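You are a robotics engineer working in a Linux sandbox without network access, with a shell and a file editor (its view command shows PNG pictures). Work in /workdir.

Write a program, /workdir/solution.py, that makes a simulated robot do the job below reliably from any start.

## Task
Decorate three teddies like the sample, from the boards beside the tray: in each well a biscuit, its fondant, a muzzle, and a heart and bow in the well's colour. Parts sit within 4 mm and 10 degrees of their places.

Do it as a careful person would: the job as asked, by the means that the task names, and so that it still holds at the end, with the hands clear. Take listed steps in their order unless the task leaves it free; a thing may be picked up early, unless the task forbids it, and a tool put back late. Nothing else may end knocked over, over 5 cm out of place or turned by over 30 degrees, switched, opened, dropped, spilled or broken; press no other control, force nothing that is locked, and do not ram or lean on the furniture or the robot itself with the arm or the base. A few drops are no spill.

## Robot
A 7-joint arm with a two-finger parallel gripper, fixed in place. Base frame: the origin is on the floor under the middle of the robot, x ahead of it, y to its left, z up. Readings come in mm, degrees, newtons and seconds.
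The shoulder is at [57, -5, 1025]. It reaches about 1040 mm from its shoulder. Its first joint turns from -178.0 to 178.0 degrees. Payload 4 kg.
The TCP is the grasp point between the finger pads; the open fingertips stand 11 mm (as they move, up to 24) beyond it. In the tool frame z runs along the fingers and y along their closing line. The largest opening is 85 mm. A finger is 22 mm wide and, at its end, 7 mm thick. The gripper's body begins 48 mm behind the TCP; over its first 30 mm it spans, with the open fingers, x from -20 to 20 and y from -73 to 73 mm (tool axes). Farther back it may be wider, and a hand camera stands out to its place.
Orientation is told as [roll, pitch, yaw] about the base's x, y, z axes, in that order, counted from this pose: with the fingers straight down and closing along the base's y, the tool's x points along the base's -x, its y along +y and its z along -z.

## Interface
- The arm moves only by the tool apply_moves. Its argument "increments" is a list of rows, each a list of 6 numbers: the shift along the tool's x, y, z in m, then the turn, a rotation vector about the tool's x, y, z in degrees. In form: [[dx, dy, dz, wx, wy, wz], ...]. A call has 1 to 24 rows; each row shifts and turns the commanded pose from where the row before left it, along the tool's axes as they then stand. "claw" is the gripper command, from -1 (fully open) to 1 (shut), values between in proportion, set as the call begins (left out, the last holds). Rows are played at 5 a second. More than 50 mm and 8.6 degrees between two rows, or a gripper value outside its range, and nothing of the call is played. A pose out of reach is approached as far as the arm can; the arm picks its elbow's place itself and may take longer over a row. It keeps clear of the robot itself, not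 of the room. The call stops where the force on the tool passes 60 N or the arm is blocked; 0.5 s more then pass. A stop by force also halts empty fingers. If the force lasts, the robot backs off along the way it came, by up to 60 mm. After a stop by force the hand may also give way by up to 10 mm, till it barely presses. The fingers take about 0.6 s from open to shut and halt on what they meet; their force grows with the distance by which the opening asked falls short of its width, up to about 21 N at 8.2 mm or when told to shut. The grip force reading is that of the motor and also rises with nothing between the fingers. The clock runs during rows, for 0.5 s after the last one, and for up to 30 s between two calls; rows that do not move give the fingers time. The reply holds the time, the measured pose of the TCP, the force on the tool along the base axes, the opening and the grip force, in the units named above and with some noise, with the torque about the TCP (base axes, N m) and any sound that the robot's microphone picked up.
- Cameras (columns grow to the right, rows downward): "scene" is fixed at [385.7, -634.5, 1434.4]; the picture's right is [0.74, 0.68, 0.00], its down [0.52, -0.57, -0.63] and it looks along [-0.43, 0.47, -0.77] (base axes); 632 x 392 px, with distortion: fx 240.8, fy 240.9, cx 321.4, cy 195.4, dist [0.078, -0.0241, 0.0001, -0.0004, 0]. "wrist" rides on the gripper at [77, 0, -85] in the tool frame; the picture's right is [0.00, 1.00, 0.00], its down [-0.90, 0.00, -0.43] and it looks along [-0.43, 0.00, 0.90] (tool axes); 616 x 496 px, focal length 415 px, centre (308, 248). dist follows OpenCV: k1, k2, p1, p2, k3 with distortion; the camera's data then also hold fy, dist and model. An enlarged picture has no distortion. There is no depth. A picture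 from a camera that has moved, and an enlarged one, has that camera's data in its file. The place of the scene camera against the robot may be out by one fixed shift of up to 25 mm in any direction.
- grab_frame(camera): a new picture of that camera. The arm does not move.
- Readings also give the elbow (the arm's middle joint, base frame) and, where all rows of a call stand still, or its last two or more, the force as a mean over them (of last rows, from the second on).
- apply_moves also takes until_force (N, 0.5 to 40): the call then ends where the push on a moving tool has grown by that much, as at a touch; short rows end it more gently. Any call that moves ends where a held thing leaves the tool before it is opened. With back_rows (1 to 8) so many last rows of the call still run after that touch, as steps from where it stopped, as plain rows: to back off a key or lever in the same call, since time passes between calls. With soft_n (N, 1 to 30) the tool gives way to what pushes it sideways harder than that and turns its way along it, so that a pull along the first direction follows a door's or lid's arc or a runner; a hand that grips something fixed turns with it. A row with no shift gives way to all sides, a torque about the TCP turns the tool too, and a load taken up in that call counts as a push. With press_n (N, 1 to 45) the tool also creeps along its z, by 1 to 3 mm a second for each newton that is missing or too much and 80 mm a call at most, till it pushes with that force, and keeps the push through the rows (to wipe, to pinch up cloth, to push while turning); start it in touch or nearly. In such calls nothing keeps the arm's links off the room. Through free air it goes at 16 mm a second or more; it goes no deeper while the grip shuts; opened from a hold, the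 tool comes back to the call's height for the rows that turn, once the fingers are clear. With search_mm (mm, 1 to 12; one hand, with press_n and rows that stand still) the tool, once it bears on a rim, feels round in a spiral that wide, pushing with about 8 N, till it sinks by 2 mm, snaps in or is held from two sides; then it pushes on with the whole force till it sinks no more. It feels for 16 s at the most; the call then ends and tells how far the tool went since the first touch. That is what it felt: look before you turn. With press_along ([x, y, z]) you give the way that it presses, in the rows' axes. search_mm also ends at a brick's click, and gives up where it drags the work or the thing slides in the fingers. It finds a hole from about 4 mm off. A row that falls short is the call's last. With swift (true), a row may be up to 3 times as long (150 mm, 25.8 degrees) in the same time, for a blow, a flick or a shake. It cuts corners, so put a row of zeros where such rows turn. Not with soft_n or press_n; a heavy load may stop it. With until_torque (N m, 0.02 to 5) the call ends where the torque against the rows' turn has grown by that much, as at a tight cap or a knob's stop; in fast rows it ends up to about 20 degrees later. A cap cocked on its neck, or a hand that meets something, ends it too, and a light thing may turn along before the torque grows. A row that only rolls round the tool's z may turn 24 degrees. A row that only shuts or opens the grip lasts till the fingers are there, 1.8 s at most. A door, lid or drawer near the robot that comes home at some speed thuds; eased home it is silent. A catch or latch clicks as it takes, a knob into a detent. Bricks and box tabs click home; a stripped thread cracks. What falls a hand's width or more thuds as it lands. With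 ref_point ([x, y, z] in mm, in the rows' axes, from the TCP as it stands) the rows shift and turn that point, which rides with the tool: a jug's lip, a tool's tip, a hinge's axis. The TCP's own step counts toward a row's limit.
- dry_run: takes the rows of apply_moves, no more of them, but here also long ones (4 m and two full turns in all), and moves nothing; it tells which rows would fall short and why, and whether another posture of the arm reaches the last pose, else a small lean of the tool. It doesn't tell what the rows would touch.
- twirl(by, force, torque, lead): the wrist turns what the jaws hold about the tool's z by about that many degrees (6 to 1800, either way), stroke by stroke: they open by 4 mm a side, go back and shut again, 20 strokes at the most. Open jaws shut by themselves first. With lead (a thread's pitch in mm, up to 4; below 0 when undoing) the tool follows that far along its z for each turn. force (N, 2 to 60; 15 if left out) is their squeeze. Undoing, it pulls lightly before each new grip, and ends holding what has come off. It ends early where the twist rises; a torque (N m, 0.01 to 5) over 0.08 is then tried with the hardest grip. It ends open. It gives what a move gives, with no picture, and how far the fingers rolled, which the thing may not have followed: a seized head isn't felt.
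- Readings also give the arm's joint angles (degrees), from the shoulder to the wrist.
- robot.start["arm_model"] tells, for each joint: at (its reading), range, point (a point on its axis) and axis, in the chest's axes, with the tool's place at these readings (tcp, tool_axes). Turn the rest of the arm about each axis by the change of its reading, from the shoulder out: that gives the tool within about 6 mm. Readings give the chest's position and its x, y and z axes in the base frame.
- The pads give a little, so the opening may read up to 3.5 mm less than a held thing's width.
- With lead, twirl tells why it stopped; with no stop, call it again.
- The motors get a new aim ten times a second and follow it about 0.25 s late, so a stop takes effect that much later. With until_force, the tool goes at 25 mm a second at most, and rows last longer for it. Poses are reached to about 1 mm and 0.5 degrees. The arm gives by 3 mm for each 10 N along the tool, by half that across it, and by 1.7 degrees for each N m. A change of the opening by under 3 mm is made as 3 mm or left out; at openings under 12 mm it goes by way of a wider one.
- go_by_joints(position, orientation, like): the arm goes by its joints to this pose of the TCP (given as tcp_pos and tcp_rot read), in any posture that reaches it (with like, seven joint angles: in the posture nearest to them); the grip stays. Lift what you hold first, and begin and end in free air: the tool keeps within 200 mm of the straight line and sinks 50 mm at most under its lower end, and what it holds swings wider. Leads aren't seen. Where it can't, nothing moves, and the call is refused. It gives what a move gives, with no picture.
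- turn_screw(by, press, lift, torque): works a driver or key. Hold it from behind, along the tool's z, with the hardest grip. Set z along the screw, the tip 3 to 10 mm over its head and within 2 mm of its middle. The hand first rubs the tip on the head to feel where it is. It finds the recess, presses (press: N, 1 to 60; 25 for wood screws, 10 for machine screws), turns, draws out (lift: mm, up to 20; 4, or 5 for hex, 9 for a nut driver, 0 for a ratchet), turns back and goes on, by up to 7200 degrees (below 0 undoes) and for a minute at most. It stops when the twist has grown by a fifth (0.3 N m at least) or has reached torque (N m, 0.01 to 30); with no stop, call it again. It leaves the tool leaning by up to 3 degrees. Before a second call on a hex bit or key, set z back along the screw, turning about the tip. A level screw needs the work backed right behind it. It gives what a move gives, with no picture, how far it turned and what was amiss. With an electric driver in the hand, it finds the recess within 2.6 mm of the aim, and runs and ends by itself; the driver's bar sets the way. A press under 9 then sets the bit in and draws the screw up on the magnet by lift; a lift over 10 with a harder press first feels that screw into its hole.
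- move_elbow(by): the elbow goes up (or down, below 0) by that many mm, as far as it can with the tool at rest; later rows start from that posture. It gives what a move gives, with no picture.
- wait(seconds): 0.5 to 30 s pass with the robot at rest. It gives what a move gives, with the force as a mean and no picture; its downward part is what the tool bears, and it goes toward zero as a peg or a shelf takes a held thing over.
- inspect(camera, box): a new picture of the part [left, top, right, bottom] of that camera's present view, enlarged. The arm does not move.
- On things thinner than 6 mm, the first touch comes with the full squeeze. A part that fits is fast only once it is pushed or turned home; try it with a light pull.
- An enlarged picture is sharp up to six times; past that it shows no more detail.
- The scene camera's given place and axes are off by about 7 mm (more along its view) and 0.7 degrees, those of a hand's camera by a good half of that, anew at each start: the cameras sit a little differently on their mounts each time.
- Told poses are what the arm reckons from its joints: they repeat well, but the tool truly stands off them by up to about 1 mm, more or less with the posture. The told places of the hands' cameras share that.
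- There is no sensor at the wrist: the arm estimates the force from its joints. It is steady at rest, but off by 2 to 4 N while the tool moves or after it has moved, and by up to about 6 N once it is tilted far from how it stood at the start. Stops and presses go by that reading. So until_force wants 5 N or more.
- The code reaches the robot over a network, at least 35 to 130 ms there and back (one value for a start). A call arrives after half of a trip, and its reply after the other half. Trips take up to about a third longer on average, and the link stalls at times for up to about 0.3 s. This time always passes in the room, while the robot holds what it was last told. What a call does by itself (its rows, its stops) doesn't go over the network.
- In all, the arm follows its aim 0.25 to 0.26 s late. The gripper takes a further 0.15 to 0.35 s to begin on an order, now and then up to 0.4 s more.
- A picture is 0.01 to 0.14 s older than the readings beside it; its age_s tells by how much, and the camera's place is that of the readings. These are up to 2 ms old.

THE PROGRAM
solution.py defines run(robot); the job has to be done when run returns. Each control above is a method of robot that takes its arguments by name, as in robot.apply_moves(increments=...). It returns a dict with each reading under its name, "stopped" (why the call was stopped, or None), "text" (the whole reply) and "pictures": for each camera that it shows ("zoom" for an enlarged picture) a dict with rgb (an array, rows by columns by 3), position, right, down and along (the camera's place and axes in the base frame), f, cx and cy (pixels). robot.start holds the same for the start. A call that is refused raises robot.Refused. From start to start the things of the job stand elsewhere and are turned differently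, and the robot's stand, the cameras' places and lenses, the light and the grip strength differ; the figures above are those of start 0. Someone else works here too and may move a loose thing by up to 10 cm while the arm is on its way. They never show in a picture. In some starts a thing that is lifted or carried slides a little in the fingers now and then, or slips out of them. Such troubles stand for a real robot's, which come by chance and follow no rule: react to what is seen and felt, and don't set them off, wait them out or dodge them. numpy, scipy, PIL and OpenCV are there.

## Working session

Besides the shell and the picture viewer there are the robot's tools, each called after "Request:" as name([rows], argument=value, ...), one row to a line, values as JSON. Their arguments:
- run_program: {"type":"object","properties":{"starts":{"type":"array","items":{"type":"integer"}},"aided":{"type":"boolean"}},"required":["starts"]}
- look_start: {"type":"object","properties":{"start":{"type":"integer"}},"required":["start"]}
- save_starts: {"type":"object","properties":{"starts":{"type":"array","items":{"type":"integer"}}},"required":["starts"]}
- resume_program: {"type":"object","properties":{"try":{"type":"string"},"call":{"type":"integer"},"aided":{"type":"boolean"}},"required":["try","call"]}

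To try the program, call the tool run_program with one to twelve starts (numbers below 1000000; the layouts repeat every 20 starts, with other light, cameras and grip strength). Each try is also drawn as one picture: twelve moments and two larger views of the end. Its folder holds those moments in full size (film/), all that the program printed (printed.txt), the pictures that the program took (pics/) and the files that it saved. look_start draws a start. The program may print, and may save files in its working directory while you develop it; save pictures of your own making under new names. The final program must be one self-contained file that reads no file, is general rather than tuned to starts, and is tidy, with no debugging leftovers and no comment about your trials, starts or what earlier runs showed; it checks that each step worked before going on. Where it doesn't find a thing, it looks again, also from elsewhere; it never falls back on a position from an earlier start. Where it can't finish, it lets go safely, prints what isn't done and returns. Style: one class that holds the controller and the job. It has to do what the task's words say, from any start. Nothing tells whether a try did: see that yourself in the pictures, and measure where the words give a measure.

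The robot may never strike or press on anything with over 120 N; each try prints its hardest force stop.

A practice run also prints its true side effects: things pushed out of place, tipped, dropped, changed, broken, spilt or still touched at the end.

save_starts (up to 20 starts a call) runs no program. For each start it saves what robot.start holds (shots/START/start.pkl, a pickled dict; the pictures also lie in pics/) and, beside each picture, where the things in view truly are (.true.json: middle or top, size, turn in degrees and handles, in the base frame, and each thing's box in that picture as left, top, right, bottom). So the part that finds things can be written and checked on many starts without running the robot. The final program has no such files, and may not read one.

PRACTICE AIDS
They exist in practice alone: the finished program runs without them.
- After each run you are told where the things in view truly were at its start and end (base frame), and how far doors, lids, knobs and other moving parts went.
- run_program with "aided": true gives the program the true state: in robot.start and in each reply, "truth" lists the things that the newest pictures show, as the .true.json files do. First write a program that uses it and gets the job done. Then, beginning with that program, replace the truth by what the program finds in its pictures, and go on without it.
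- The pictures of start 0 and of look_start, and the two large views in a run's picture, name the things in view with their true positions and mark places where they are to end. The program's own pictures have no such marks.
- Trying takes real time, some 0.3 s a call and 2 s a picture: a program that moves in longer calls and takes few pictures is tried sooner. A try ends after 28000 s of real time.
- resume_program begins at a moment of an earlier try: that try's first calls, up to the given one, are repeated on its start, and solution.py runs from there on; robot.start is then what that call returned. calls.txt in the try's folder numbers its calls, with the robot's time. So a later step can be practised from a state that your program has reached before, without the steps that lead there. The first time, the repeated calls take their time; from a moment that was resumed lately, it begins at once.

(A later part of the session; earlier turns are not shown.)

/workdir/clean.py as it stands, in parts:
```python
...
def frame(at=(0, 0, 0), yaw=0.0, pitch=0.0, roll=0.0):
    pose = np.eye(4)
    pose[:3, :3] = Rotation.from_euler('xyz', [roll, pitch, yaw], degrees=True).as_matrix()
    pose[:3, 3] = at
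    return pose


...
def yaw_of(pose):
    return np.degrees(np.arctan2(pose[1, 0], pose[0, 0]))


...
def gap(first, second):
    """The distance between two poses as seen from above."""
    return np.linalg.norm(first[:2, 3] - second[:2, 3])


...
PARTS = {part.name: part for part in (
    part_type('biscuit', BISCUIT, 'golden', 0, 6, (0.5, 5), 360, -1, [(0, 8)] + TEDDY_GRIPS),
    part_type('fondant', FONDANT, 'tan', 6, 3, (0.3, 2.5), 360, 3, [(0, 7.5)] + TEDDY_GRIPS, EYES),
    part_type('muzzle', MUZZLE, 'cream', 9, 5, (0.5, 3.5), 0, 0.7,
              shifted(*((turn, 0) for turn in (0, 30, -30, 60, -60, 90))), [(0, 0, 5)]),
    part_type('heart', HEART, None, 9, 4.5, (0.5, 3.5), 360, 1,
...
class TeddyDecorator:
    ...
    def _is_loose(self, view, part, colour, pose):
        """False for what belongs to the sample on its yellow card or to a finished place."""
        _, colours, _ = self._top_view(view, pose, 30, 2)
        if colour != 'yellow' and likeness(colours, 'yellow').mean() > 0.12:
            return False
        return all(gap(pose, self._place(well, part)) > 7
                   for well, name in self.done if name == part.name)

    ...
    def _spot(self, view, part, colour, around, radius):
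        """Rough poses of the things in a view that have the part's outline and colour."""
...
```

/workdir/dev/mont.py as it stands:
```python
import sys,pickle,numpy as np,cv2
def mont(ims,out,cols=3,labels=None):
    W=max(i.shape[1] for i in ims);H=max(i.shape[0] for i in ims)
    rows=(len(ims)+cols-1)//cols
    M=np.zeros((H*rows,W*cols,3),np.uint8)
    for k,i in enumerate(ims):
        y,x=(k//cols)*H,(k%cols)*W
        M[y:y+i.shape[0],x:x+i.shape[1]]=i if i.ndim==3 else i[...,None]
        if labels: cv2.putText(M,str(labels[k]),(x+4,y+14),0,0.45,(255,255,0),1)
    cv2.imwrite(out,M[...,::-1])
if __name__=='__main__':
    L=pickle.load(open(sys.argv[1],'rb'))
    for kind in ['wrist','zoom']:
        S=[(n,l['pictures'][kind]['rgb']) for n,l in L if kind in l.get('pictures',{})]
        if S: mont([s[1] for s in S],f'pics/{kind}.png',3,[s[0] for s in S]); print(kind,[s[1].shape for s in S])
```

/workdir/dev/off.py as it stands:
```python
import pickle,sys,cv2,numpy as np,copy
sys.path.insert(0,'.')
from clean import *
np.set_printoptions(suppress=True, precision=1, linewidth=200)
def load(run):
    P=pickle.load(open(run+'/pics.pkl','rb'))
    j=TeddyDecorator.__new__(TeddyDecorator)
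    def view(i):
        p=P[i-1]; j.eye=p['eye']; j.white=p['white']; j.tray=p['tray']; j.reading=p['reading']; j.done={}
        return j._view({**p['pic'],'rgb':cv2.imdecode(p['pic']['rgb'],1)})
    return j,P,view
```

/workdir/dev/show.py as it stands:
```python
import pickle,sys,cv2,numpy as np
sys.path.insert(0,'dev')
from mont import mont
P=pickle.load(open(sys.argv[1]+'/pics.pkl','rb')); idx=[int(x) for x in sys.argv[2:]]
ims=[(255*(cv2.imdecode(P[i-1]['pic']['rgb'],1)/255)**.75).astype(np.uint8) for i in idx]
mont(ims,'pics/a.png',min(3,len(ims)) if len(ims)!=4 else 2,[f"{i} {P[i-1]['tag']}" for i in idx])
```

View /workdir/pics/a.png

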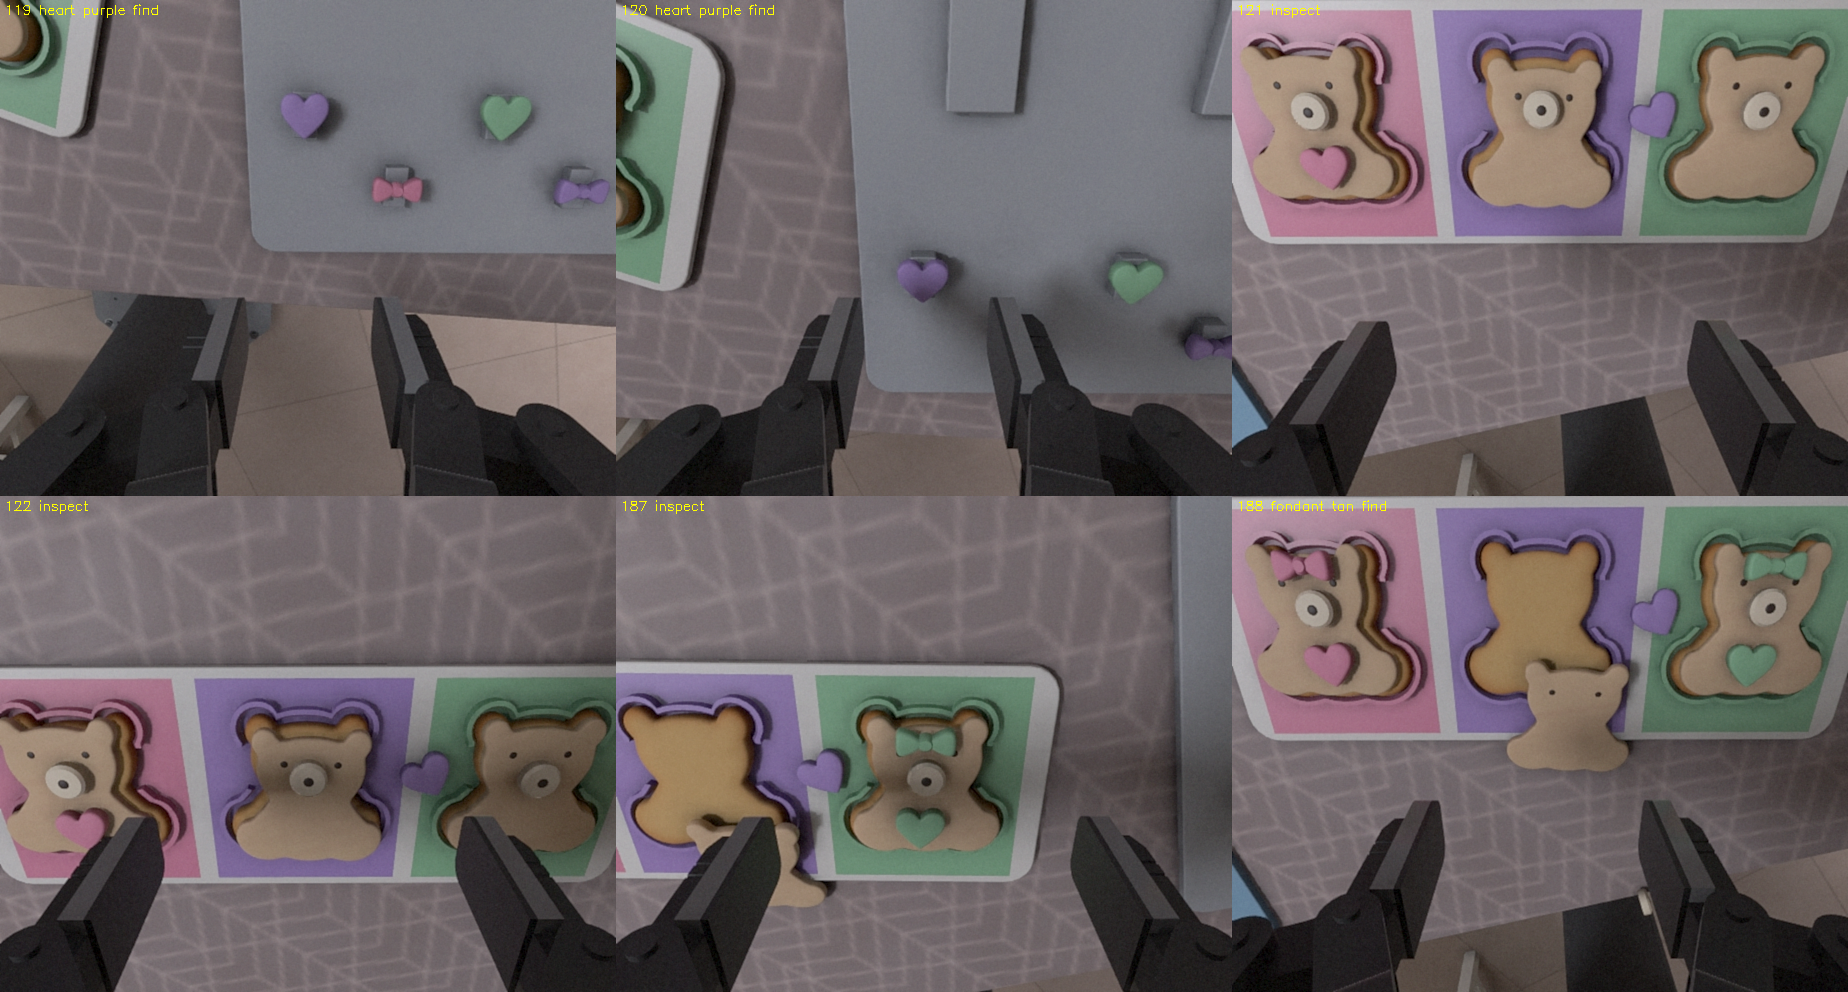

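Request:
run_program(starts=[200,201])

```text
start 200: the program ran to its end; ended at 502 s after 379 calls; force stops 0; side effects: none; picture: runs/026_start200/film.png
truly, at the start (base frame, mm): teddy tray middle [463.0, 505.0, 754.0], turned -38.0 degrees; bare teddy biscuit middle [195.0, 785.0, 765.0], turned -45.0 degrees; fondant teddy cover middle [612.0, 364.0, 764.0], turned -43.0 degrees; sugar muzzle middle [184.0, 658.0, 764.0], turned -45.0 degrees; tummy heart middle [661.0, 208.0, 764.0], turned -43.0 degrees; bare teddy biscuit middle [253.0, 727.0, 765.0], turned -45.0 degrees; fondant teddy cover middle [673.0, 309.0, 764.0], turned -43.0 degrees; sugar muzzle middle [216.0, 627.0, 764.0], turned -45.0 degrees; tummy heart middle [544.0, 316.0, 764.0], turned -43.0 degrees; bare teddy biscuit middle [311.0, 669.0, 765.0], turned -45.0 degrees; fondant teddy cover middle [733.0, 253.0, 764.0], turned -43.0 degrees; sugar muzzle middle [248.0, 595.0, 764.0], turned -45.0 degrees; sugar bow middle [671.0, 159.0, 764.0], turned -43.0 degrees; biscuit board middle [216.0, 690.0, 756.0], turned -45.0 degrees; sample teddy middle [129.0, 716.0, 763.0], turned -45.0 degrees
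truly, at the end (base frame, mm): teddy tray middle [463.0, 506.0, 754.0], turned -38.0 degrees; bare teddy biscuit middle [399.0, 562.0, 758.0], turned -37.0 degrees; fondant teddy cover middle [398.0, 562.0, 763.0], turned -38.0 degrees; sugar muzzle middle [403.0, 566.0, 767.0], turned -48.0 degrees; tummy heart middle [389.0, 549.0, 767.0], turned -39.0 degrees; sugar bow middle [413.0, 580.0, 767.0], turned -38.0 degrees; bare teddy biscuit middle [465.0, 508.0, 758.0], turned -38.0 degrees; fondant teddy cover middle [466.0, 509.0, 763.0], turned -38.0 degrees; sugar muzzle middle [470.0, 515.0, 767.0], turned -47.0 degrees; tummy heart middle [456.0, 497.0, 767.0], turned -39.0 degrees; sugar bow middle [480.0, 527.0, 767.0], turned -38.0 degrees; bare teddy biscuit middle [534.0, 456.0, 758.0], turned -37.0 degrees; fondant teddy cover middle [534.0, 457.0, 763.0], turned -37.0 degrees; sugar muzzle middle [539.0, 462.0, 767.0], turned -47.0 degrees; tummy heart middle [524.0, 444.0, 767.0], turned -38.0 degrees; sugar bow middle [548.0, 475.0, 767.0], turned -37.0 degrees
truly, parts that move: pink gift box lid turns from 0 (shut) to 125 (open) degrees: -0 at the start, -0 to -0 on the way, -0 at the end; kitchen scale tare button slides from 0 (shut) to 2 (open) mm: -0 at the start, -0 to -0 on the way, -0 at the end
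All three teddies are decorated.

start 201: the program ran to its end; ended at 485 s after 374 calls; force stops 0; side effects: none; picture: runs/026_start201/film.png
truly, at the start (base frame, mm): teddy tray middle [463.0, 442.0, 754.0], turned -53.0 degrees; bare teddy biscuit middle [180.0, 729.0, 765.0], turned -49.0 degrees; fondant teddy cover middle [613.0, 294.0, 764.0], turned -45.0 degrees; sugar muzzle middle [161.0, 604.0, 764.0], turned -49.0 degrees; tummy heart middle [655.0, 135.0, 764.0], turned -45.0 degrees; sugar bow middle [549.0, 199.0, 765.0], turned -45.0 degrees; bare teddy biscuit middle [234.0, 668.0, 765.0], turned -49.0 degrees; fondant teddy cover middle [671.0, 235.0, 764.0], turned -45.0 degrees; sugar muzzle middle [190.0, 570.0, 764.0], turned -49.0 degrees; tummy heart middle [542.0, 249.0, 764.0], turned -45.0 degrees; sugar bow middle [606.0, 142.0, 765.0], turned -45.0 degrees; bare teddy biscuit middle [288.0, 606.0, 765.0], turned -49.0 degrees; fondant teddy cover middle [729.0, 177.0, 764.0], turned -45.0 degrees; sugar muzzle middle [220.0, 536.0, 764.0], turned -49.0 degrees; tummy heart middle [599.0, 192.0, 764.0], turned -45.0 degrees; sugar bow middle [662.0, 86.0, 764.0], turned -45.0 degrees
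truly, at the end (base frame, mm): teddy tray middle [463.0, 442.0, 754.0], turned -53.0 degrees; bare teddy biscuit middle [415.0, 513.0, 758.0], turned -53.0 degrees; fondant teddy cover middle [415.0, 514.0, 763.0], turned -53.0 degrees; sugar muzzle middle [421.0, 517.0, 767.0], turned -47.0 degrees; tummy heart middle [402.0, 504.0, 767.0], turned -55.0 degrees; sugar bow middle [433.0, 526.0, 767.0], turned -53.0 degrees; bare teddy biscuit middle [466.0, 445.0, 758.0], turned -53.0 degrees; fondant teddy cover middle [466.0, 446.0, 763.0], turned -53.0 degrees; sugar muzzle middle [471.0, 449.0, 767.0], turned -47.0 degrees; tummy heart middle [454.0, 436.0, 767.0], turned -56.0 degrees; sugar bow middle [484.0, 458.0, 767.0], turned -52.0 degrees; bare teddy biscuit middle [518.0, 376.0, 758.0], turned -53.0 degrees; fondant teddy cover middle [518.0, 377.0, 763.0], turned -53.0 degrees; sugar muzzle middle [523.0, 380.0, 767.0], turned -47.0 degrees; tummy heart middle [505.0, 367.0, 767.0], turned -54.0 degrees; sugar bow middle [536.0, 389.0, 767.0], turned -53.0 degrees
All three teddies are decorated.
```

```bash
cd /workdir && python - <<'E'
import pickle,numpy as np
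P=pickle.load(open('runs/025_start114/pics.pkl','rb')); last=None
for i,p in enumerate(P[52:],53):
    c=[t for t in p['truth'] if t['name']=='fondant teddy cover' and np.hypot(t['centre'][0]-460,t['centre'][1]-385)<45]
    if c:
        k=tuple(c[0]['centre'][:2])
        if last is None or np.hypot(k[0]-last[0],k[1]-last[1])>1.1: print(i,p['tag'],k,'prev seen',prev if last else None)
        last=k; prev=i
E
awk '{p=substr($3,2)+0} p>=156 && p<=181' runs/025_start114/log.txt | grep -v 'locate\|rim' | cut -c1-170
```

```text
53 fondant tan check (472.0, 396.0) prev seen None
83 muzzle cream check (471.0, 394.0) prev seen 82
104 scan (470.0, 393.0) prev seen 103
143 bow pink hover (439.0, 362.0) prev seen 142
144 inspect (442.0, 365.0) prev seen 143
 864 c647 p156 scan [555. 297.] [(581, 269), (485, 341), (540, 305), (515, 281), (522, 290), (530, 302)] true(582 268 z750-755 y-50 t180)
 870 c654 p159 !!  measure bow None (582.2 267.6 751.6 y-49.7 t0.0) true(582 268 z750-755 y-50 t180)  sh1.01 DOWN
 870 c654 p159   choose 0 tilt 0 overlap 5.0 twist 13
 875 c657 p159 !! stop touch [582.0, 267.9, 778.5] 28.9
 879 c661 p159 !!  pick failed bow true(582 268 z750-755 y-50 t180)
 880 c663 p160 scan [582. 268.] [(530, 302), (522, 290), (515, 281), (485, 341), (581, 268)] true(582 268 z750-755 y-50 t180)
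 884 c668 p162 !!  measure bow None (582.1 267.7 751.4 y-49.8 t0.0) true(582 268 z750-755 y-50 t180)  sh1.01 DOWN
 884 c668 p162   choose 1 tilt 0 overlap 5.0 twist -77
 891 c671 p162 !! stop touch [582.3, 267.7, 779.0] 18.9
 894 c675 p162 !!  pick failed bow true(582 268 z750-755 y-50 t180)
 898 c677 p163 scan [582. 268.] [(530, 302), (522, 290), (515, 281), (485, 341), (582, 268), (545, 305)] true(582 268 z750-755 y-50 t180)
 901 c682 p165 !!  measure bow None (582.2 267.7 751.6 y-49.7 t0.0) true(582 268 z750-755 y-50 t180)  sh1.01 DOWN
 901 c682 p165   choose 2 tilt 0 overlap 5.0 twist 13
 910 c689 p165 !! stop SLIP [578.6, 266.8, 779.1] 15.6
 910 c689 p165   grip ask 16.4 w 15.6 F 0.6 overlap 0.1
 913 c691 p165 !!  pick failed bow true(585 269 z750-755 y-49 t180)
 914 c693 p166 scan [578. 267.] [(545, 305), (530, 302), (522, 290), (515, 281), (485, 341), (585, 268)] true(585 269 z750-755 y-49 t180)
 918 c698 p168 !!  measure bow None (585.2 268.0 751.5 y-49.1 t0.0) true(585 269 z750-755 y-49 t180)  sh0.99 DOWN
 918 c698 p168   choose 3 tilt 0 overlap 5.0 twist -76
 925 c701 p168 !! stop touch [589.4, 263.2, 779.1] 18.9
 927 c703 p168 !!  pick failed bow true(585 269 z750-755 y-49 t180)
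 930 c705 p169 scan [589. 263.] [(545, 305), (530, 302), (522, 290), (515, 281), (485, 341), (586, 268)] true(585 269 z750-755 y-49 t180)
 934 c710 p171 !!  measure bow None (584.9 268.0 751.4 y-49.2 t0.0) true(585 269 z750-755 y-49 t180)  sh0.99 DOWN
 934 c710 p171   choose 4 tilt 0 overlap 5.0 twist 14
 938 c713 p171 !! stop touch [589.4, 272.1, 778.5] 29.6
 941 c716 p171 !!  pick failed bow true(585 269 z750-755 y-49 t180)
 942 c718 p172 scan [589. 272.] [(545, 305), (530, 302), (522, 290), (515, 281), (485, 341), (585, 268)] true(585 269 z750-755 y-49 t180)
 946 c723 p174 !!  measure bow None (585.2 267.8 750.9 y-49.1 t0.0) true(585 269 z750-755 y-49 t180)  sh1.00 DOWN
 946 c723 p174   choose 5 tilt 0 overlap 4.6 twist -77
 954 c727 p174   grip ask 5.4 w 8.5 F 21.0 overlap 4.6
 960 c730 p175   held bow [-0.2 -1.1 -0.  -0. ] (405.1 323.3 776.9 y28.4 t0.4) true(404 324 z776-781 y28 t180) w 8.5
 969 c737 p175 !! TURN 2
 978 c742 p175   grip ask 16.4 w 19.6 F 12.3 overlap 118.6
 999 c753 p175   grip ask 16.4 w 16.0 F 0.0 overlap 119.1
1015 c764 p178 scan [404. 326.] [(545, 305), (530, 302), (522, 290), (515, 281), (485, 341), (398, 336), (481, 306), (488, 293), (475, 317)] true(397 336 z750-755 y67 t0)
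1019 c769 p180  measure bow None (396.9 335.8 750.8 y-113.5 t0.0) true(397 336 z750-755 y67 t0)  sh1.00
1019 c769 p180   choose 0 tilt 0 overlap 4.5 twist -68
1026 c774 p180   grip ask 16.4 w 19.6 F 14.6 overlap 3.2
1031 c777 p181   held bow [ 0.3  0.  -0.   0. ] (534.0 330.2 776.5 y-61.0 t0.1) true(533 331 z776-781 y119 t0) w 19.6
```

```bash
cd /workdir && awk '{p=substr($3,2)+0} p>=136 && p<=145' runs/025_start114/log.txt | cut -c1-170; python dev/show.py runs/025_start114 139 142 143 144 195 200
```

```text
 730 c547 p138 scan [461. 459.] [(476, 414), (432, 432), (439, 442)] true(476 415 z764-769 y-30 t180)
 732 c549 p139 !!  measure bow None None true(476 415 z764-769 y-30 t180)  
 734 c551 p140 !!  measure bow None None true(476 415 z764-769 y-30 t180)  
 739 c556 p142   locate bow (476.6 414.0 766.6 y149.2 t0.0) m 1.00 dots 0
 739 c556 p142   rim bow pink 0.007 true(476 415 z764-769 y-30 t180)
 739 c556 p142 !!  measure bow None (476.3 413.4 764.2 y-30.0 t0.0) true(476 415 z764-769 y-30 t180)  sh0.98 DOWN
 739 c556 p142   choose 0 tilt 0 overlap 5.0 twist 15
 744 c559 p142 !! stop touch [476.2, 413.1, 787.9] 28.9
 748 c563 p142   grip ask 16.4 w 20.4 F 16.8 overlap 2.6
 752 c566 p143 !!   held bow [ 0.3 -3.4  0.   6.2] (407.2 321.6 776.4 y34.5 t0.2) true(406 323 z777-782 y37 t179) w 20.4
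 761 c573 p143 !! TURN 2
 770 c579 p143   grip ask 16.4 w 19.2 F 12.4 overlap -40.4
 790 c590 p143   grip ask 16.4 w 19.2 F 12.3 overlap -40.3
```

View /workdir/pics/a.png

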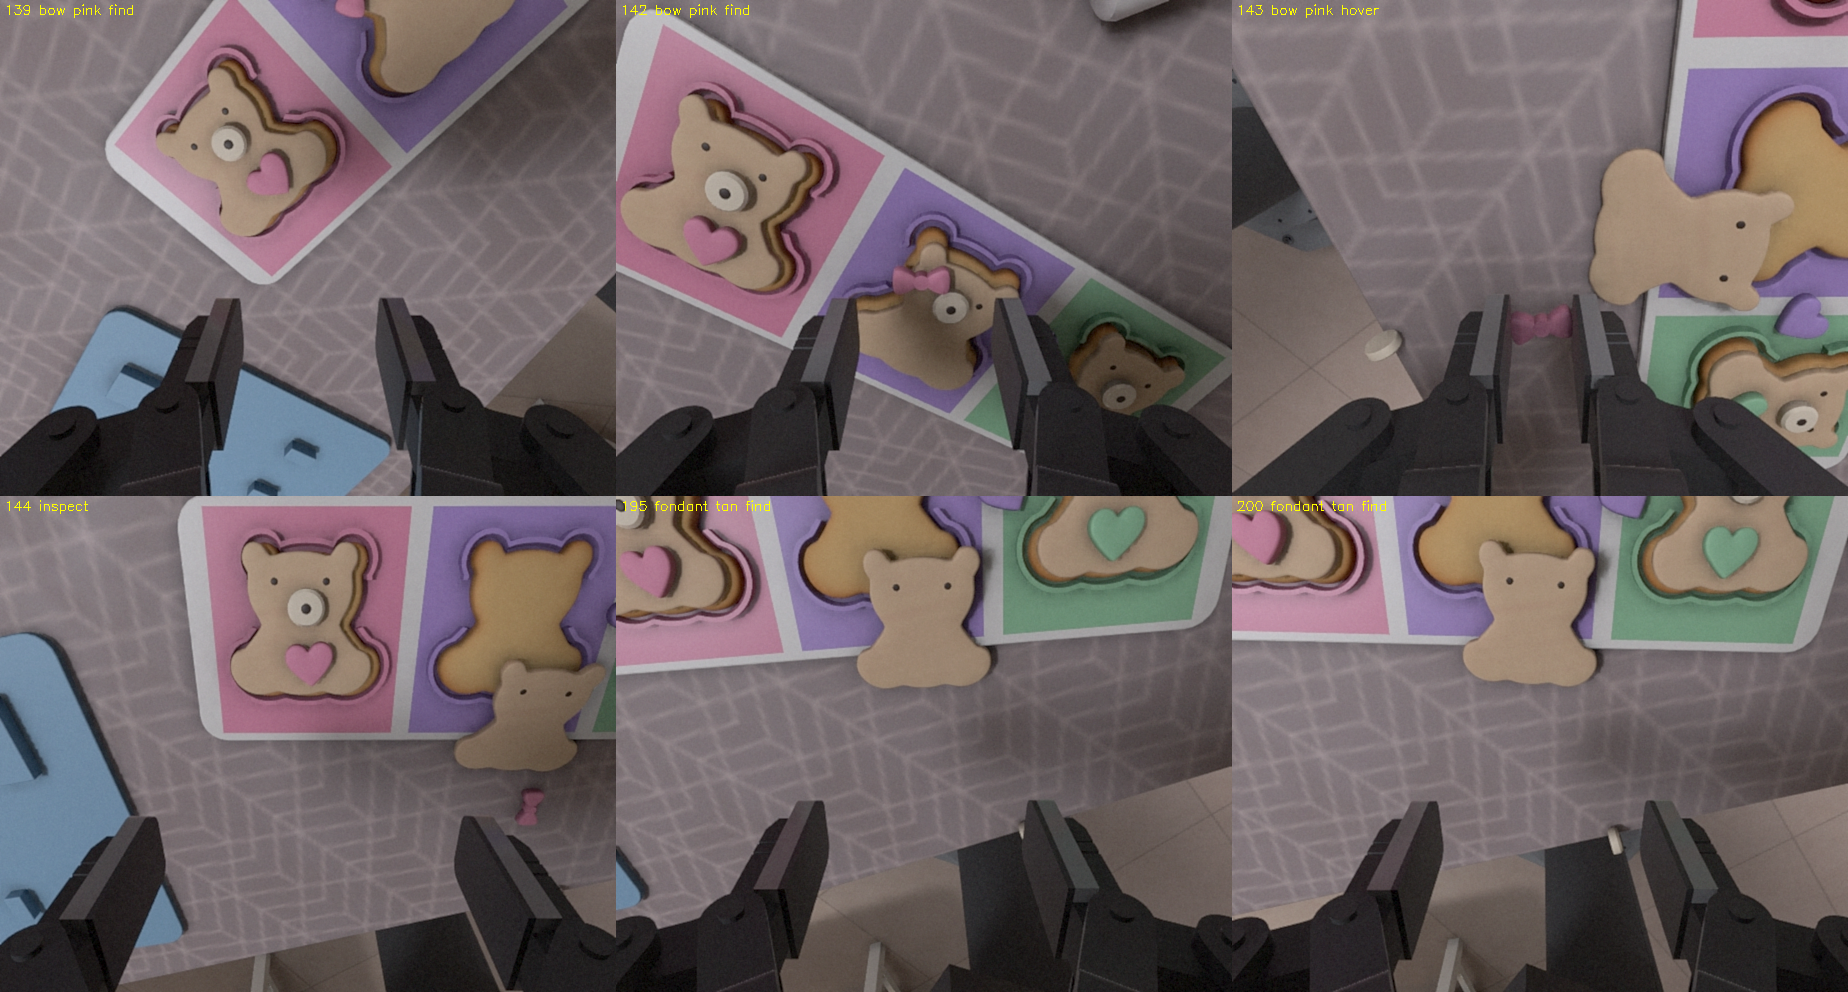

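```bash
cd /workdir && awk '{p=substr($3,2)+0} p>=187 && p<=202' runs/025_start114/log.txt | cut -c1-170; echo; awk '{p=substr($3,2)+0} p>=58 && p<=86' runs/025_start119/log.txt | grep -v scan | cut -c1-170; cat > dev/t11.py <<'E'
from off import *
j,P,view=load('runs/025_start114')
part=PARTS['fondant']
for i in (188,195,200,202):
    v=view(i); j.pegs=[]; j.stock={}; j.layout={}
    for z in (755,761):
        g=frame((442,365,z),-65)
        ps=j._spot(v,part,'tan',g,110)
        print(i,z,[(p[:2,3].round(),round(yaw_of(p)),j._is_loose(v,part,'tan',p)) for p in ps if gap(p,g)<50])
E
python dev/t11.py; python - <<'E'
import json,glob
for f in sorted(glob.glob('/workdir/shots/*/pics/*scene.true.json'))[:3]:
    d=json.load(open(f)); d=d if isinstance(d,list) else d.get('things',d)
    for t in d:
        if 'board' in t['name'] or 'tray' in t['name']: print(t)
E
```

```text
1047 c794 p187 FILL 1 fondant
1048 c796 p188 !!  measure fondant None None true(442 365 z751-769 y-65 t14)  
1057 c800 p189 swing [-31.  33. -56.] [ 2. 22. -6.] 
1057 c801 p190 scan [604. 126.] [] true(514 320 z761-764 y-61 t0)
1059 c803 p191 scan [489.  64.] [] true(514 320 z761-764 y-61 t0)
1063 c805 p192 scan [185. 581.] [] true(431 475 z761-764 y-62 t0)
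1065 c807 p193 scan [286. 636.] [] true(431 475 z761-764 y-62 t0)
1068 c809 p194 scan [434. 375.] [(442, 364)] true(442 365 z751-769 y-65 t14)
1070 c811 p195 !!  measure fondant None None true(442 365 z751-769 y-65 t14)  
1073 c813 p196 scan [379. 687.] [] true(431 475 z761-764 y-62 t0)
1077 c815 p197 scan [691. 174.] [] true(514 320 z761-764 y-61 t0)
1079 c817 p198 scan [635. -16.] [] true(514 320 z761-764 y-61 t0)
1082 c819 p199 scan [399. 208.] [(441, 361)] true(514 320 z761-764 y-61 t0)
1084 c821 p200 !!  measure fondant None None true(442 365 z751-769 y-65 t14)  
1087 c823 p201 scan [276. 437.] [(439, 365)] true(431 475 z761-764 y-62 t0)
1089 c825 p202 !!  measure fondant None None true(442 365 z751-769 y-65 t14)  

 322 c210 p58   locate fondant (681.8 143.3 759.6 y-51.2 t8.4) m 0.98 dots 4
 322 c210 p58  measure fondant None (681.8 143.3 759.6 y-51.2 t8.4) true(682 143 z755-767 y-51 t8)  sh0.99
 322 c210 p58   choose 2 tilt 8 overlap 6.0 twist -65
 331 c214 p58 !! stop SLIP [672.7, 154.8, 779.3] 52.8
 331 c214 p58   grip ask 53.4 w 52.8 F 37.5 overlap 4.6
 334 c216 p58 !!  pick failed fondant true(682 143 z755-767 y-52 t8)
 342 c222 p61   locate fondant (681.5 142.6 758.5 y-51.6 t8.5) m 0.85 dots 4
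 342 c222 p61  measure fondant None (681.5 142.6 758.5 y-51.6 t8.5) true(682 143 z755-767 y-52 t8)  sh1.01
 342 c222 p61   choose 4 tilt 4 overlap 3.8 twist 78
 350 c226 p61   grip ask 65.4 w 66.5 F 2.8 overlap 3.5
 356 c229 p62   held fondant [ 0.5 -0.9 -0.   0.2] (489.6 312.5 777.9 y-41.7 t0.1) true(490 314 z777-784 y-42 t3) w 66.5
 368 c239 p64   locate fondant (488.9 314.2 758.2 y-41.7 t0.0) m 0.95 dots 4
 368 c239 p64  measure fondant 1 (488.9 314.2 758.2 y-41.7 t0.0) true(489 315 z761-765 y-42 t0) [-0.6 -0.1 -0. ] sh1.02
 375 c245 p67   locate fondant (489.1 314.2 760.1 y-42.0 t2.9) m 0.98 dots 4
 375 c245 p67  measure fondant None (489.1 314.2 760.1 y-42.0 t2.9) true(489 315 z761-765 y-42 t0)  sh1.01
 375 c245 p67   choose 0 tilt 0 overlap 2.4 twist 12
 382 c249 p67   grip ask 35.5 w 37.4 F 10.6 overlap 2.2
 384 c252 p68   held fondant [ 0.   0.1 -0.3 -0. ] (489.5 313.4 776.4 y-41.7 t0.2) true(491 314 z776-783 y-42 t3) w 37.4
 394 c261 p70   locate fondant (489.6 313.4 758.2 y-41.9 t0.0) m 0.98 dots 4
 394 c261 p70  measure fondant 1 (489.6 313.4 758.2 y-41.9 t0.0) true(490 314 z761-765 y-42 t0) [ 0.3 -0.2 -0.2] sh1.01
 401 c267 p73   locate fondant (489.4 313.3 757.5 y-41.8 t0.0) m 0.97 dots 4
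 401 c267 p73  measure fondant None (489.4 313.3 757.5 y-41.8 t0.0) true(490 314 z761-765 y-42 t0)  sh1.01
 401 c267 p73   choose 0 tilt 0 overlap -0.8 twist 12
 407 c271 p73 !!  pick failed fondant true(490 314 z761-765 y-42 t0)
 413 c277 p76   locate fondant (489.5 313.2 757.6 y-41.8 t0.0) m 0.98 dots 4
 413 c277 p76  measure fondant None (489.5 313.2 757.6 y-41.8 t0.0) true(490 314 z761-765 y-42 t0)  sh1.01
 413 c277 p76   choose 1 tilt 0 overlap -0.6 twist 13
 419 c281 p76 !!  pick failed fondant true(490 314 z761-765 y-42 t0)
 425 c287 p79   locate fondant (489.5 313.3 758.0 y-41.8 t0.0) m 0.98 dots 4
 425 c287 p79  measure fondant None (489.5 313.3 758.0 y-41.8 t0.0) true(490 314 z761-765 y-42 t0)  sh1.01
 425 c287 p79   choose 2 tilt 0 overlap -0.3 twist -80
 434 c291 p79 !!  pick failed fondant true(490 314 z761-765 y-42 t0)
 441 c297 p82   locate fondant (489.6 313.2 757.9 y-41.8 t0.0) m 0.98 dots 4
 441 c297 p82  measure fondant None (489.6 313.2 757.9 y-41.8 t0.0) true(490 314 z761-765 y-42 t0)  sh1.01
 441 c297 p82   choose 3 tilt 0 overlap -0.4 twist -76
 450 c301 p82 !!  pick failed fondant true(490 314 z761-765 y-42 t0)
 458 c307 p85   locate fondant (489.7 313.4 758.4 y-41.9 t0.0) m 0.99 dots 4
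 458 c307 p85  measure fondant None (489.7 313.4 758.4 y-41.9 t0.0) true(490 314 z761-765 y-42 t0)  sh1.01
 458 c307 p85 FILL 2 fondant
188 755 [(array([443., 364.]), -66, True)]
188 761 []
195 755 [(array([443., 364.]), -66, True)]
195 761 [(array([444., 365.]), -66, True)]
200 755 [(array([443., 364.]), -66, True)]
200 761 [(array([444., 365.]), -66, True)]
202 755 [(array([443., 364.]), -66, True)]
202 761 [(array([444., 365.]), -66, True)]
{'name': 'teddy tray', 'centre': [463.0, 505.0, 754.0], 'size': [270.0, 100.0, 9.0], 'yaw': -38.0, 'tilt': 0, 'foot_top_z': [750.0, 759.0], 'box': [494, 127, 563, 174]}
{'name': 'drying board', 'centre': [638.0, 271.0, 756.0], 'size': [250.0, 190.0, 12.0], 'yaw': -43.0, 'tilt': 0, 'foot_top_z': [750.0, 762.0], 'box': [513, 177, 622, 243]}
{'name': 'teddy tray', 'centre': [463.0, 442.0, 754.0], 'size': [270.0, 100.0, 9.0], 'yaw': -53.0, 'tilt': 0, 'foot_top_z': [750.0, 759.0], 'box': [163, 166, 228, 190]}
{'name': 'biscuit board', 'centre': [195.0, 633.0, 756.0], 'size': [250.0, 190.0, 12.0], 'yaw': -49.0, 'tilt': 0, 'foot_top_z': [750.0, 762.0], 'box': [76, 161, 159, 195]}
{'name': 'teddy tray', 'centre': [446.0, 383.0, 754.0], 'size': [270.0, 100.0, 9.0], 'yaw': -43.0, 'tilt': 0, 'foot_top_z': [750.0, 759.0], 'box': [154, 182, 243, 209]}
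```

```bash
cd /workdir && python - <<'E'
import re,glob,collections,numpy as np
for run in sorted(glob.glob('runs/018*')+glob.glob('runs/022*')+glob.glob('runs/025*')):
    L=open(run+'/log.txt').read().splitlines(); out=collections.defaultdict(list); tz=None
    for i,l in enumerate(L):
        m=re.search(r' cal \[(.*?)\] \(\S+ \S+ (\S+)',l)
        if m: tz=float(m[2]); cal=m[1]
        m=re.search(r'measure (\w+) (\w+) \(.*true\(\S+ \S+ z(\d+)-\d+ y\S+ t0\)',l)
        if m:
            k=i-1
            while 'locate' not in L[k]: k-=1
            z=re.search(r'locate \w+ \(\S+ \S+ (\S+) y\S+ t(\S+)\)',L[k])
            if z: out[m[1][:3]+('P' if m[3]=='762' else 'W')].append(float(z[1])-int(m[3])-(tz-755)+(100 if float(z[2])>0 else 0))
    if tz: print(run[5:],'tz%.1f'%tz,' '.join('%s %.1f..%.1f'%(k,min(v),max(v)) for k,v in sorted(out.items()) if k[-1]=='W' or k=='fonP'))
E
python dev/show.py runs/025_start119 63 64 69 70
```

```text
018_start100 tz755.2 bisW 0.1..0.9 bowW 0.1..2.1 fonP -1.0..0.0 fonW -1.0..-0.3 heaW -0.3..0.5 muzW 1.2..1.6
018_start101 tz755.3 bisW 0.2..0.5 bowW 0.4..1.1 fonP -0.6..0.1 fonW -0.4..-0.2 heaW -0.5..0.2 muzW 0.5..1.0
018_start102 tz755.0 bisW 0.3..0.8 bowW 0.5..101.1 fonP -1.0..-0.2 fonW -0.9..-0.1 heaW -0.3..0.5 muzW 0.5..1.8
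018_start103 tz755.5 bisW 0.0..1.2 bowW 0.8..100.8 fonP -0.1..0.6 fonW -0.4..-0.1 heaW 0.5..1.1 muzW 1.2..1.7
018_start104 tz754.4 bisW 0.2..0.8 bowW 1.2..1.5 fonP -0.7..0.0 fonW -1.0..-0.2 heaW 0.0..0.9 muzW -0.3..1.5
018_start105 tz777.3 
018_start106 tz755.3 bisW -0.1..0.3 bowW 0.3..100.4 fonP -0.6..0.2 fonW -0.8..-0.2 heaW 0.1..0.8 muzW 0.7..1.1
018_start108 tz755.7 bisW 0.7..0.8 bowW 0.3..1.4 fonP -0.3..0.8 fonW -0.4..-0.1 heaW -0.2..0.5 muzW 0.5..0.6
018_start109 tz755.3 bisW 0.0..0.7 bowW 0.1..2.0 fonP -0.9..0.1 fonW -0.7..-0.2 heaW 0.0..0.4 muzW 0.8..2.1
018_start110 tz755.5 bisW 0.1..0.6 bowW 0.9..100.7 fonP -0.5..-0.2 fonW -0.7..0.3 heaW -0.2..0.2 muzW 0.3..0.8
018_start111 tz755.6 bisW 0.3..0.5 bowW 0.1..1.0 fonP -0.5..0.0 fonW -0.9..0.1 heaW 0.1..0.7 muzW 1.0..1.1
022_start105 tz755.5 bisW -0.4..0.7 bowW 0.8..1.4 fonP -0.6..0.0 fonW -0.3..-0.1 heaW -0.8..0.6 muzW 0.7..1.2
022_start107 tz755.3 bisW 0.2..0.6 bowW 1.1..1.8 fonP -0.3..0.3 fonW -0.6..0.3 heaW 0.3..0.6 muzW 0.8..1.3
022_start108 tz755.7 bisW 0.5..0.8 bowW 0.6..1.0 fonP 0.0..0.1 fonW -0.8..-0.1 heaW 0.0..0.7 muzW 0.9..1.3
022_start112 tz754.8 bisW 0.4..0.9 bowW 1.3..1.7 fonP -0.6..-0.2 fonW -0.8..-0.2 heaW 0.3..0.5 muzW 1.1..1.7
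025_start114 tz755.2 bisW -0.6..1.0 bowW 0.6..1.3 fonP -0.2..0.0 fonW -0.4..0.2 heaW 0.0..1.3 muzW 0.0..1.0
025_start115 tz755.5 bisW 0.3..1.1 bowW 0.5..1.3 fonP -0.6..-0.1 fonW -0.9..1.0 heaW 0.0..1.8 muzW -1.0..1.3
025_start116 tz755.3 bisW 0.1..1.0 bowW -0.3..1.7 fonP -0.3..0.0 fonW -0.4..0.3 heaW 0.1..1.3 muzW 0.2..1.4
025_start117 tz755.3 bisW -0.1..1.2 bowW -8.4..1.8 fonP -0.3..0.5 fonW -1.2..0.8 heaW -0.5..1.0 muzW -0.7..2.4
025_start118 tz755.3 bisW 0.0..0.8 bowW 0.5..101.3 fonP -0.1..0.6 fonW -0.5..0.2 heaW 0.2..1.3 muzW 0.4..2.0
025_start119 tz755.1 bisW 0.3..1.1 bowW 0.1..1.5 fonP -0.3..-0.2 fonW -3.6..99.0 heaW -0.4..0.7 muzW 0.0..1.4
```

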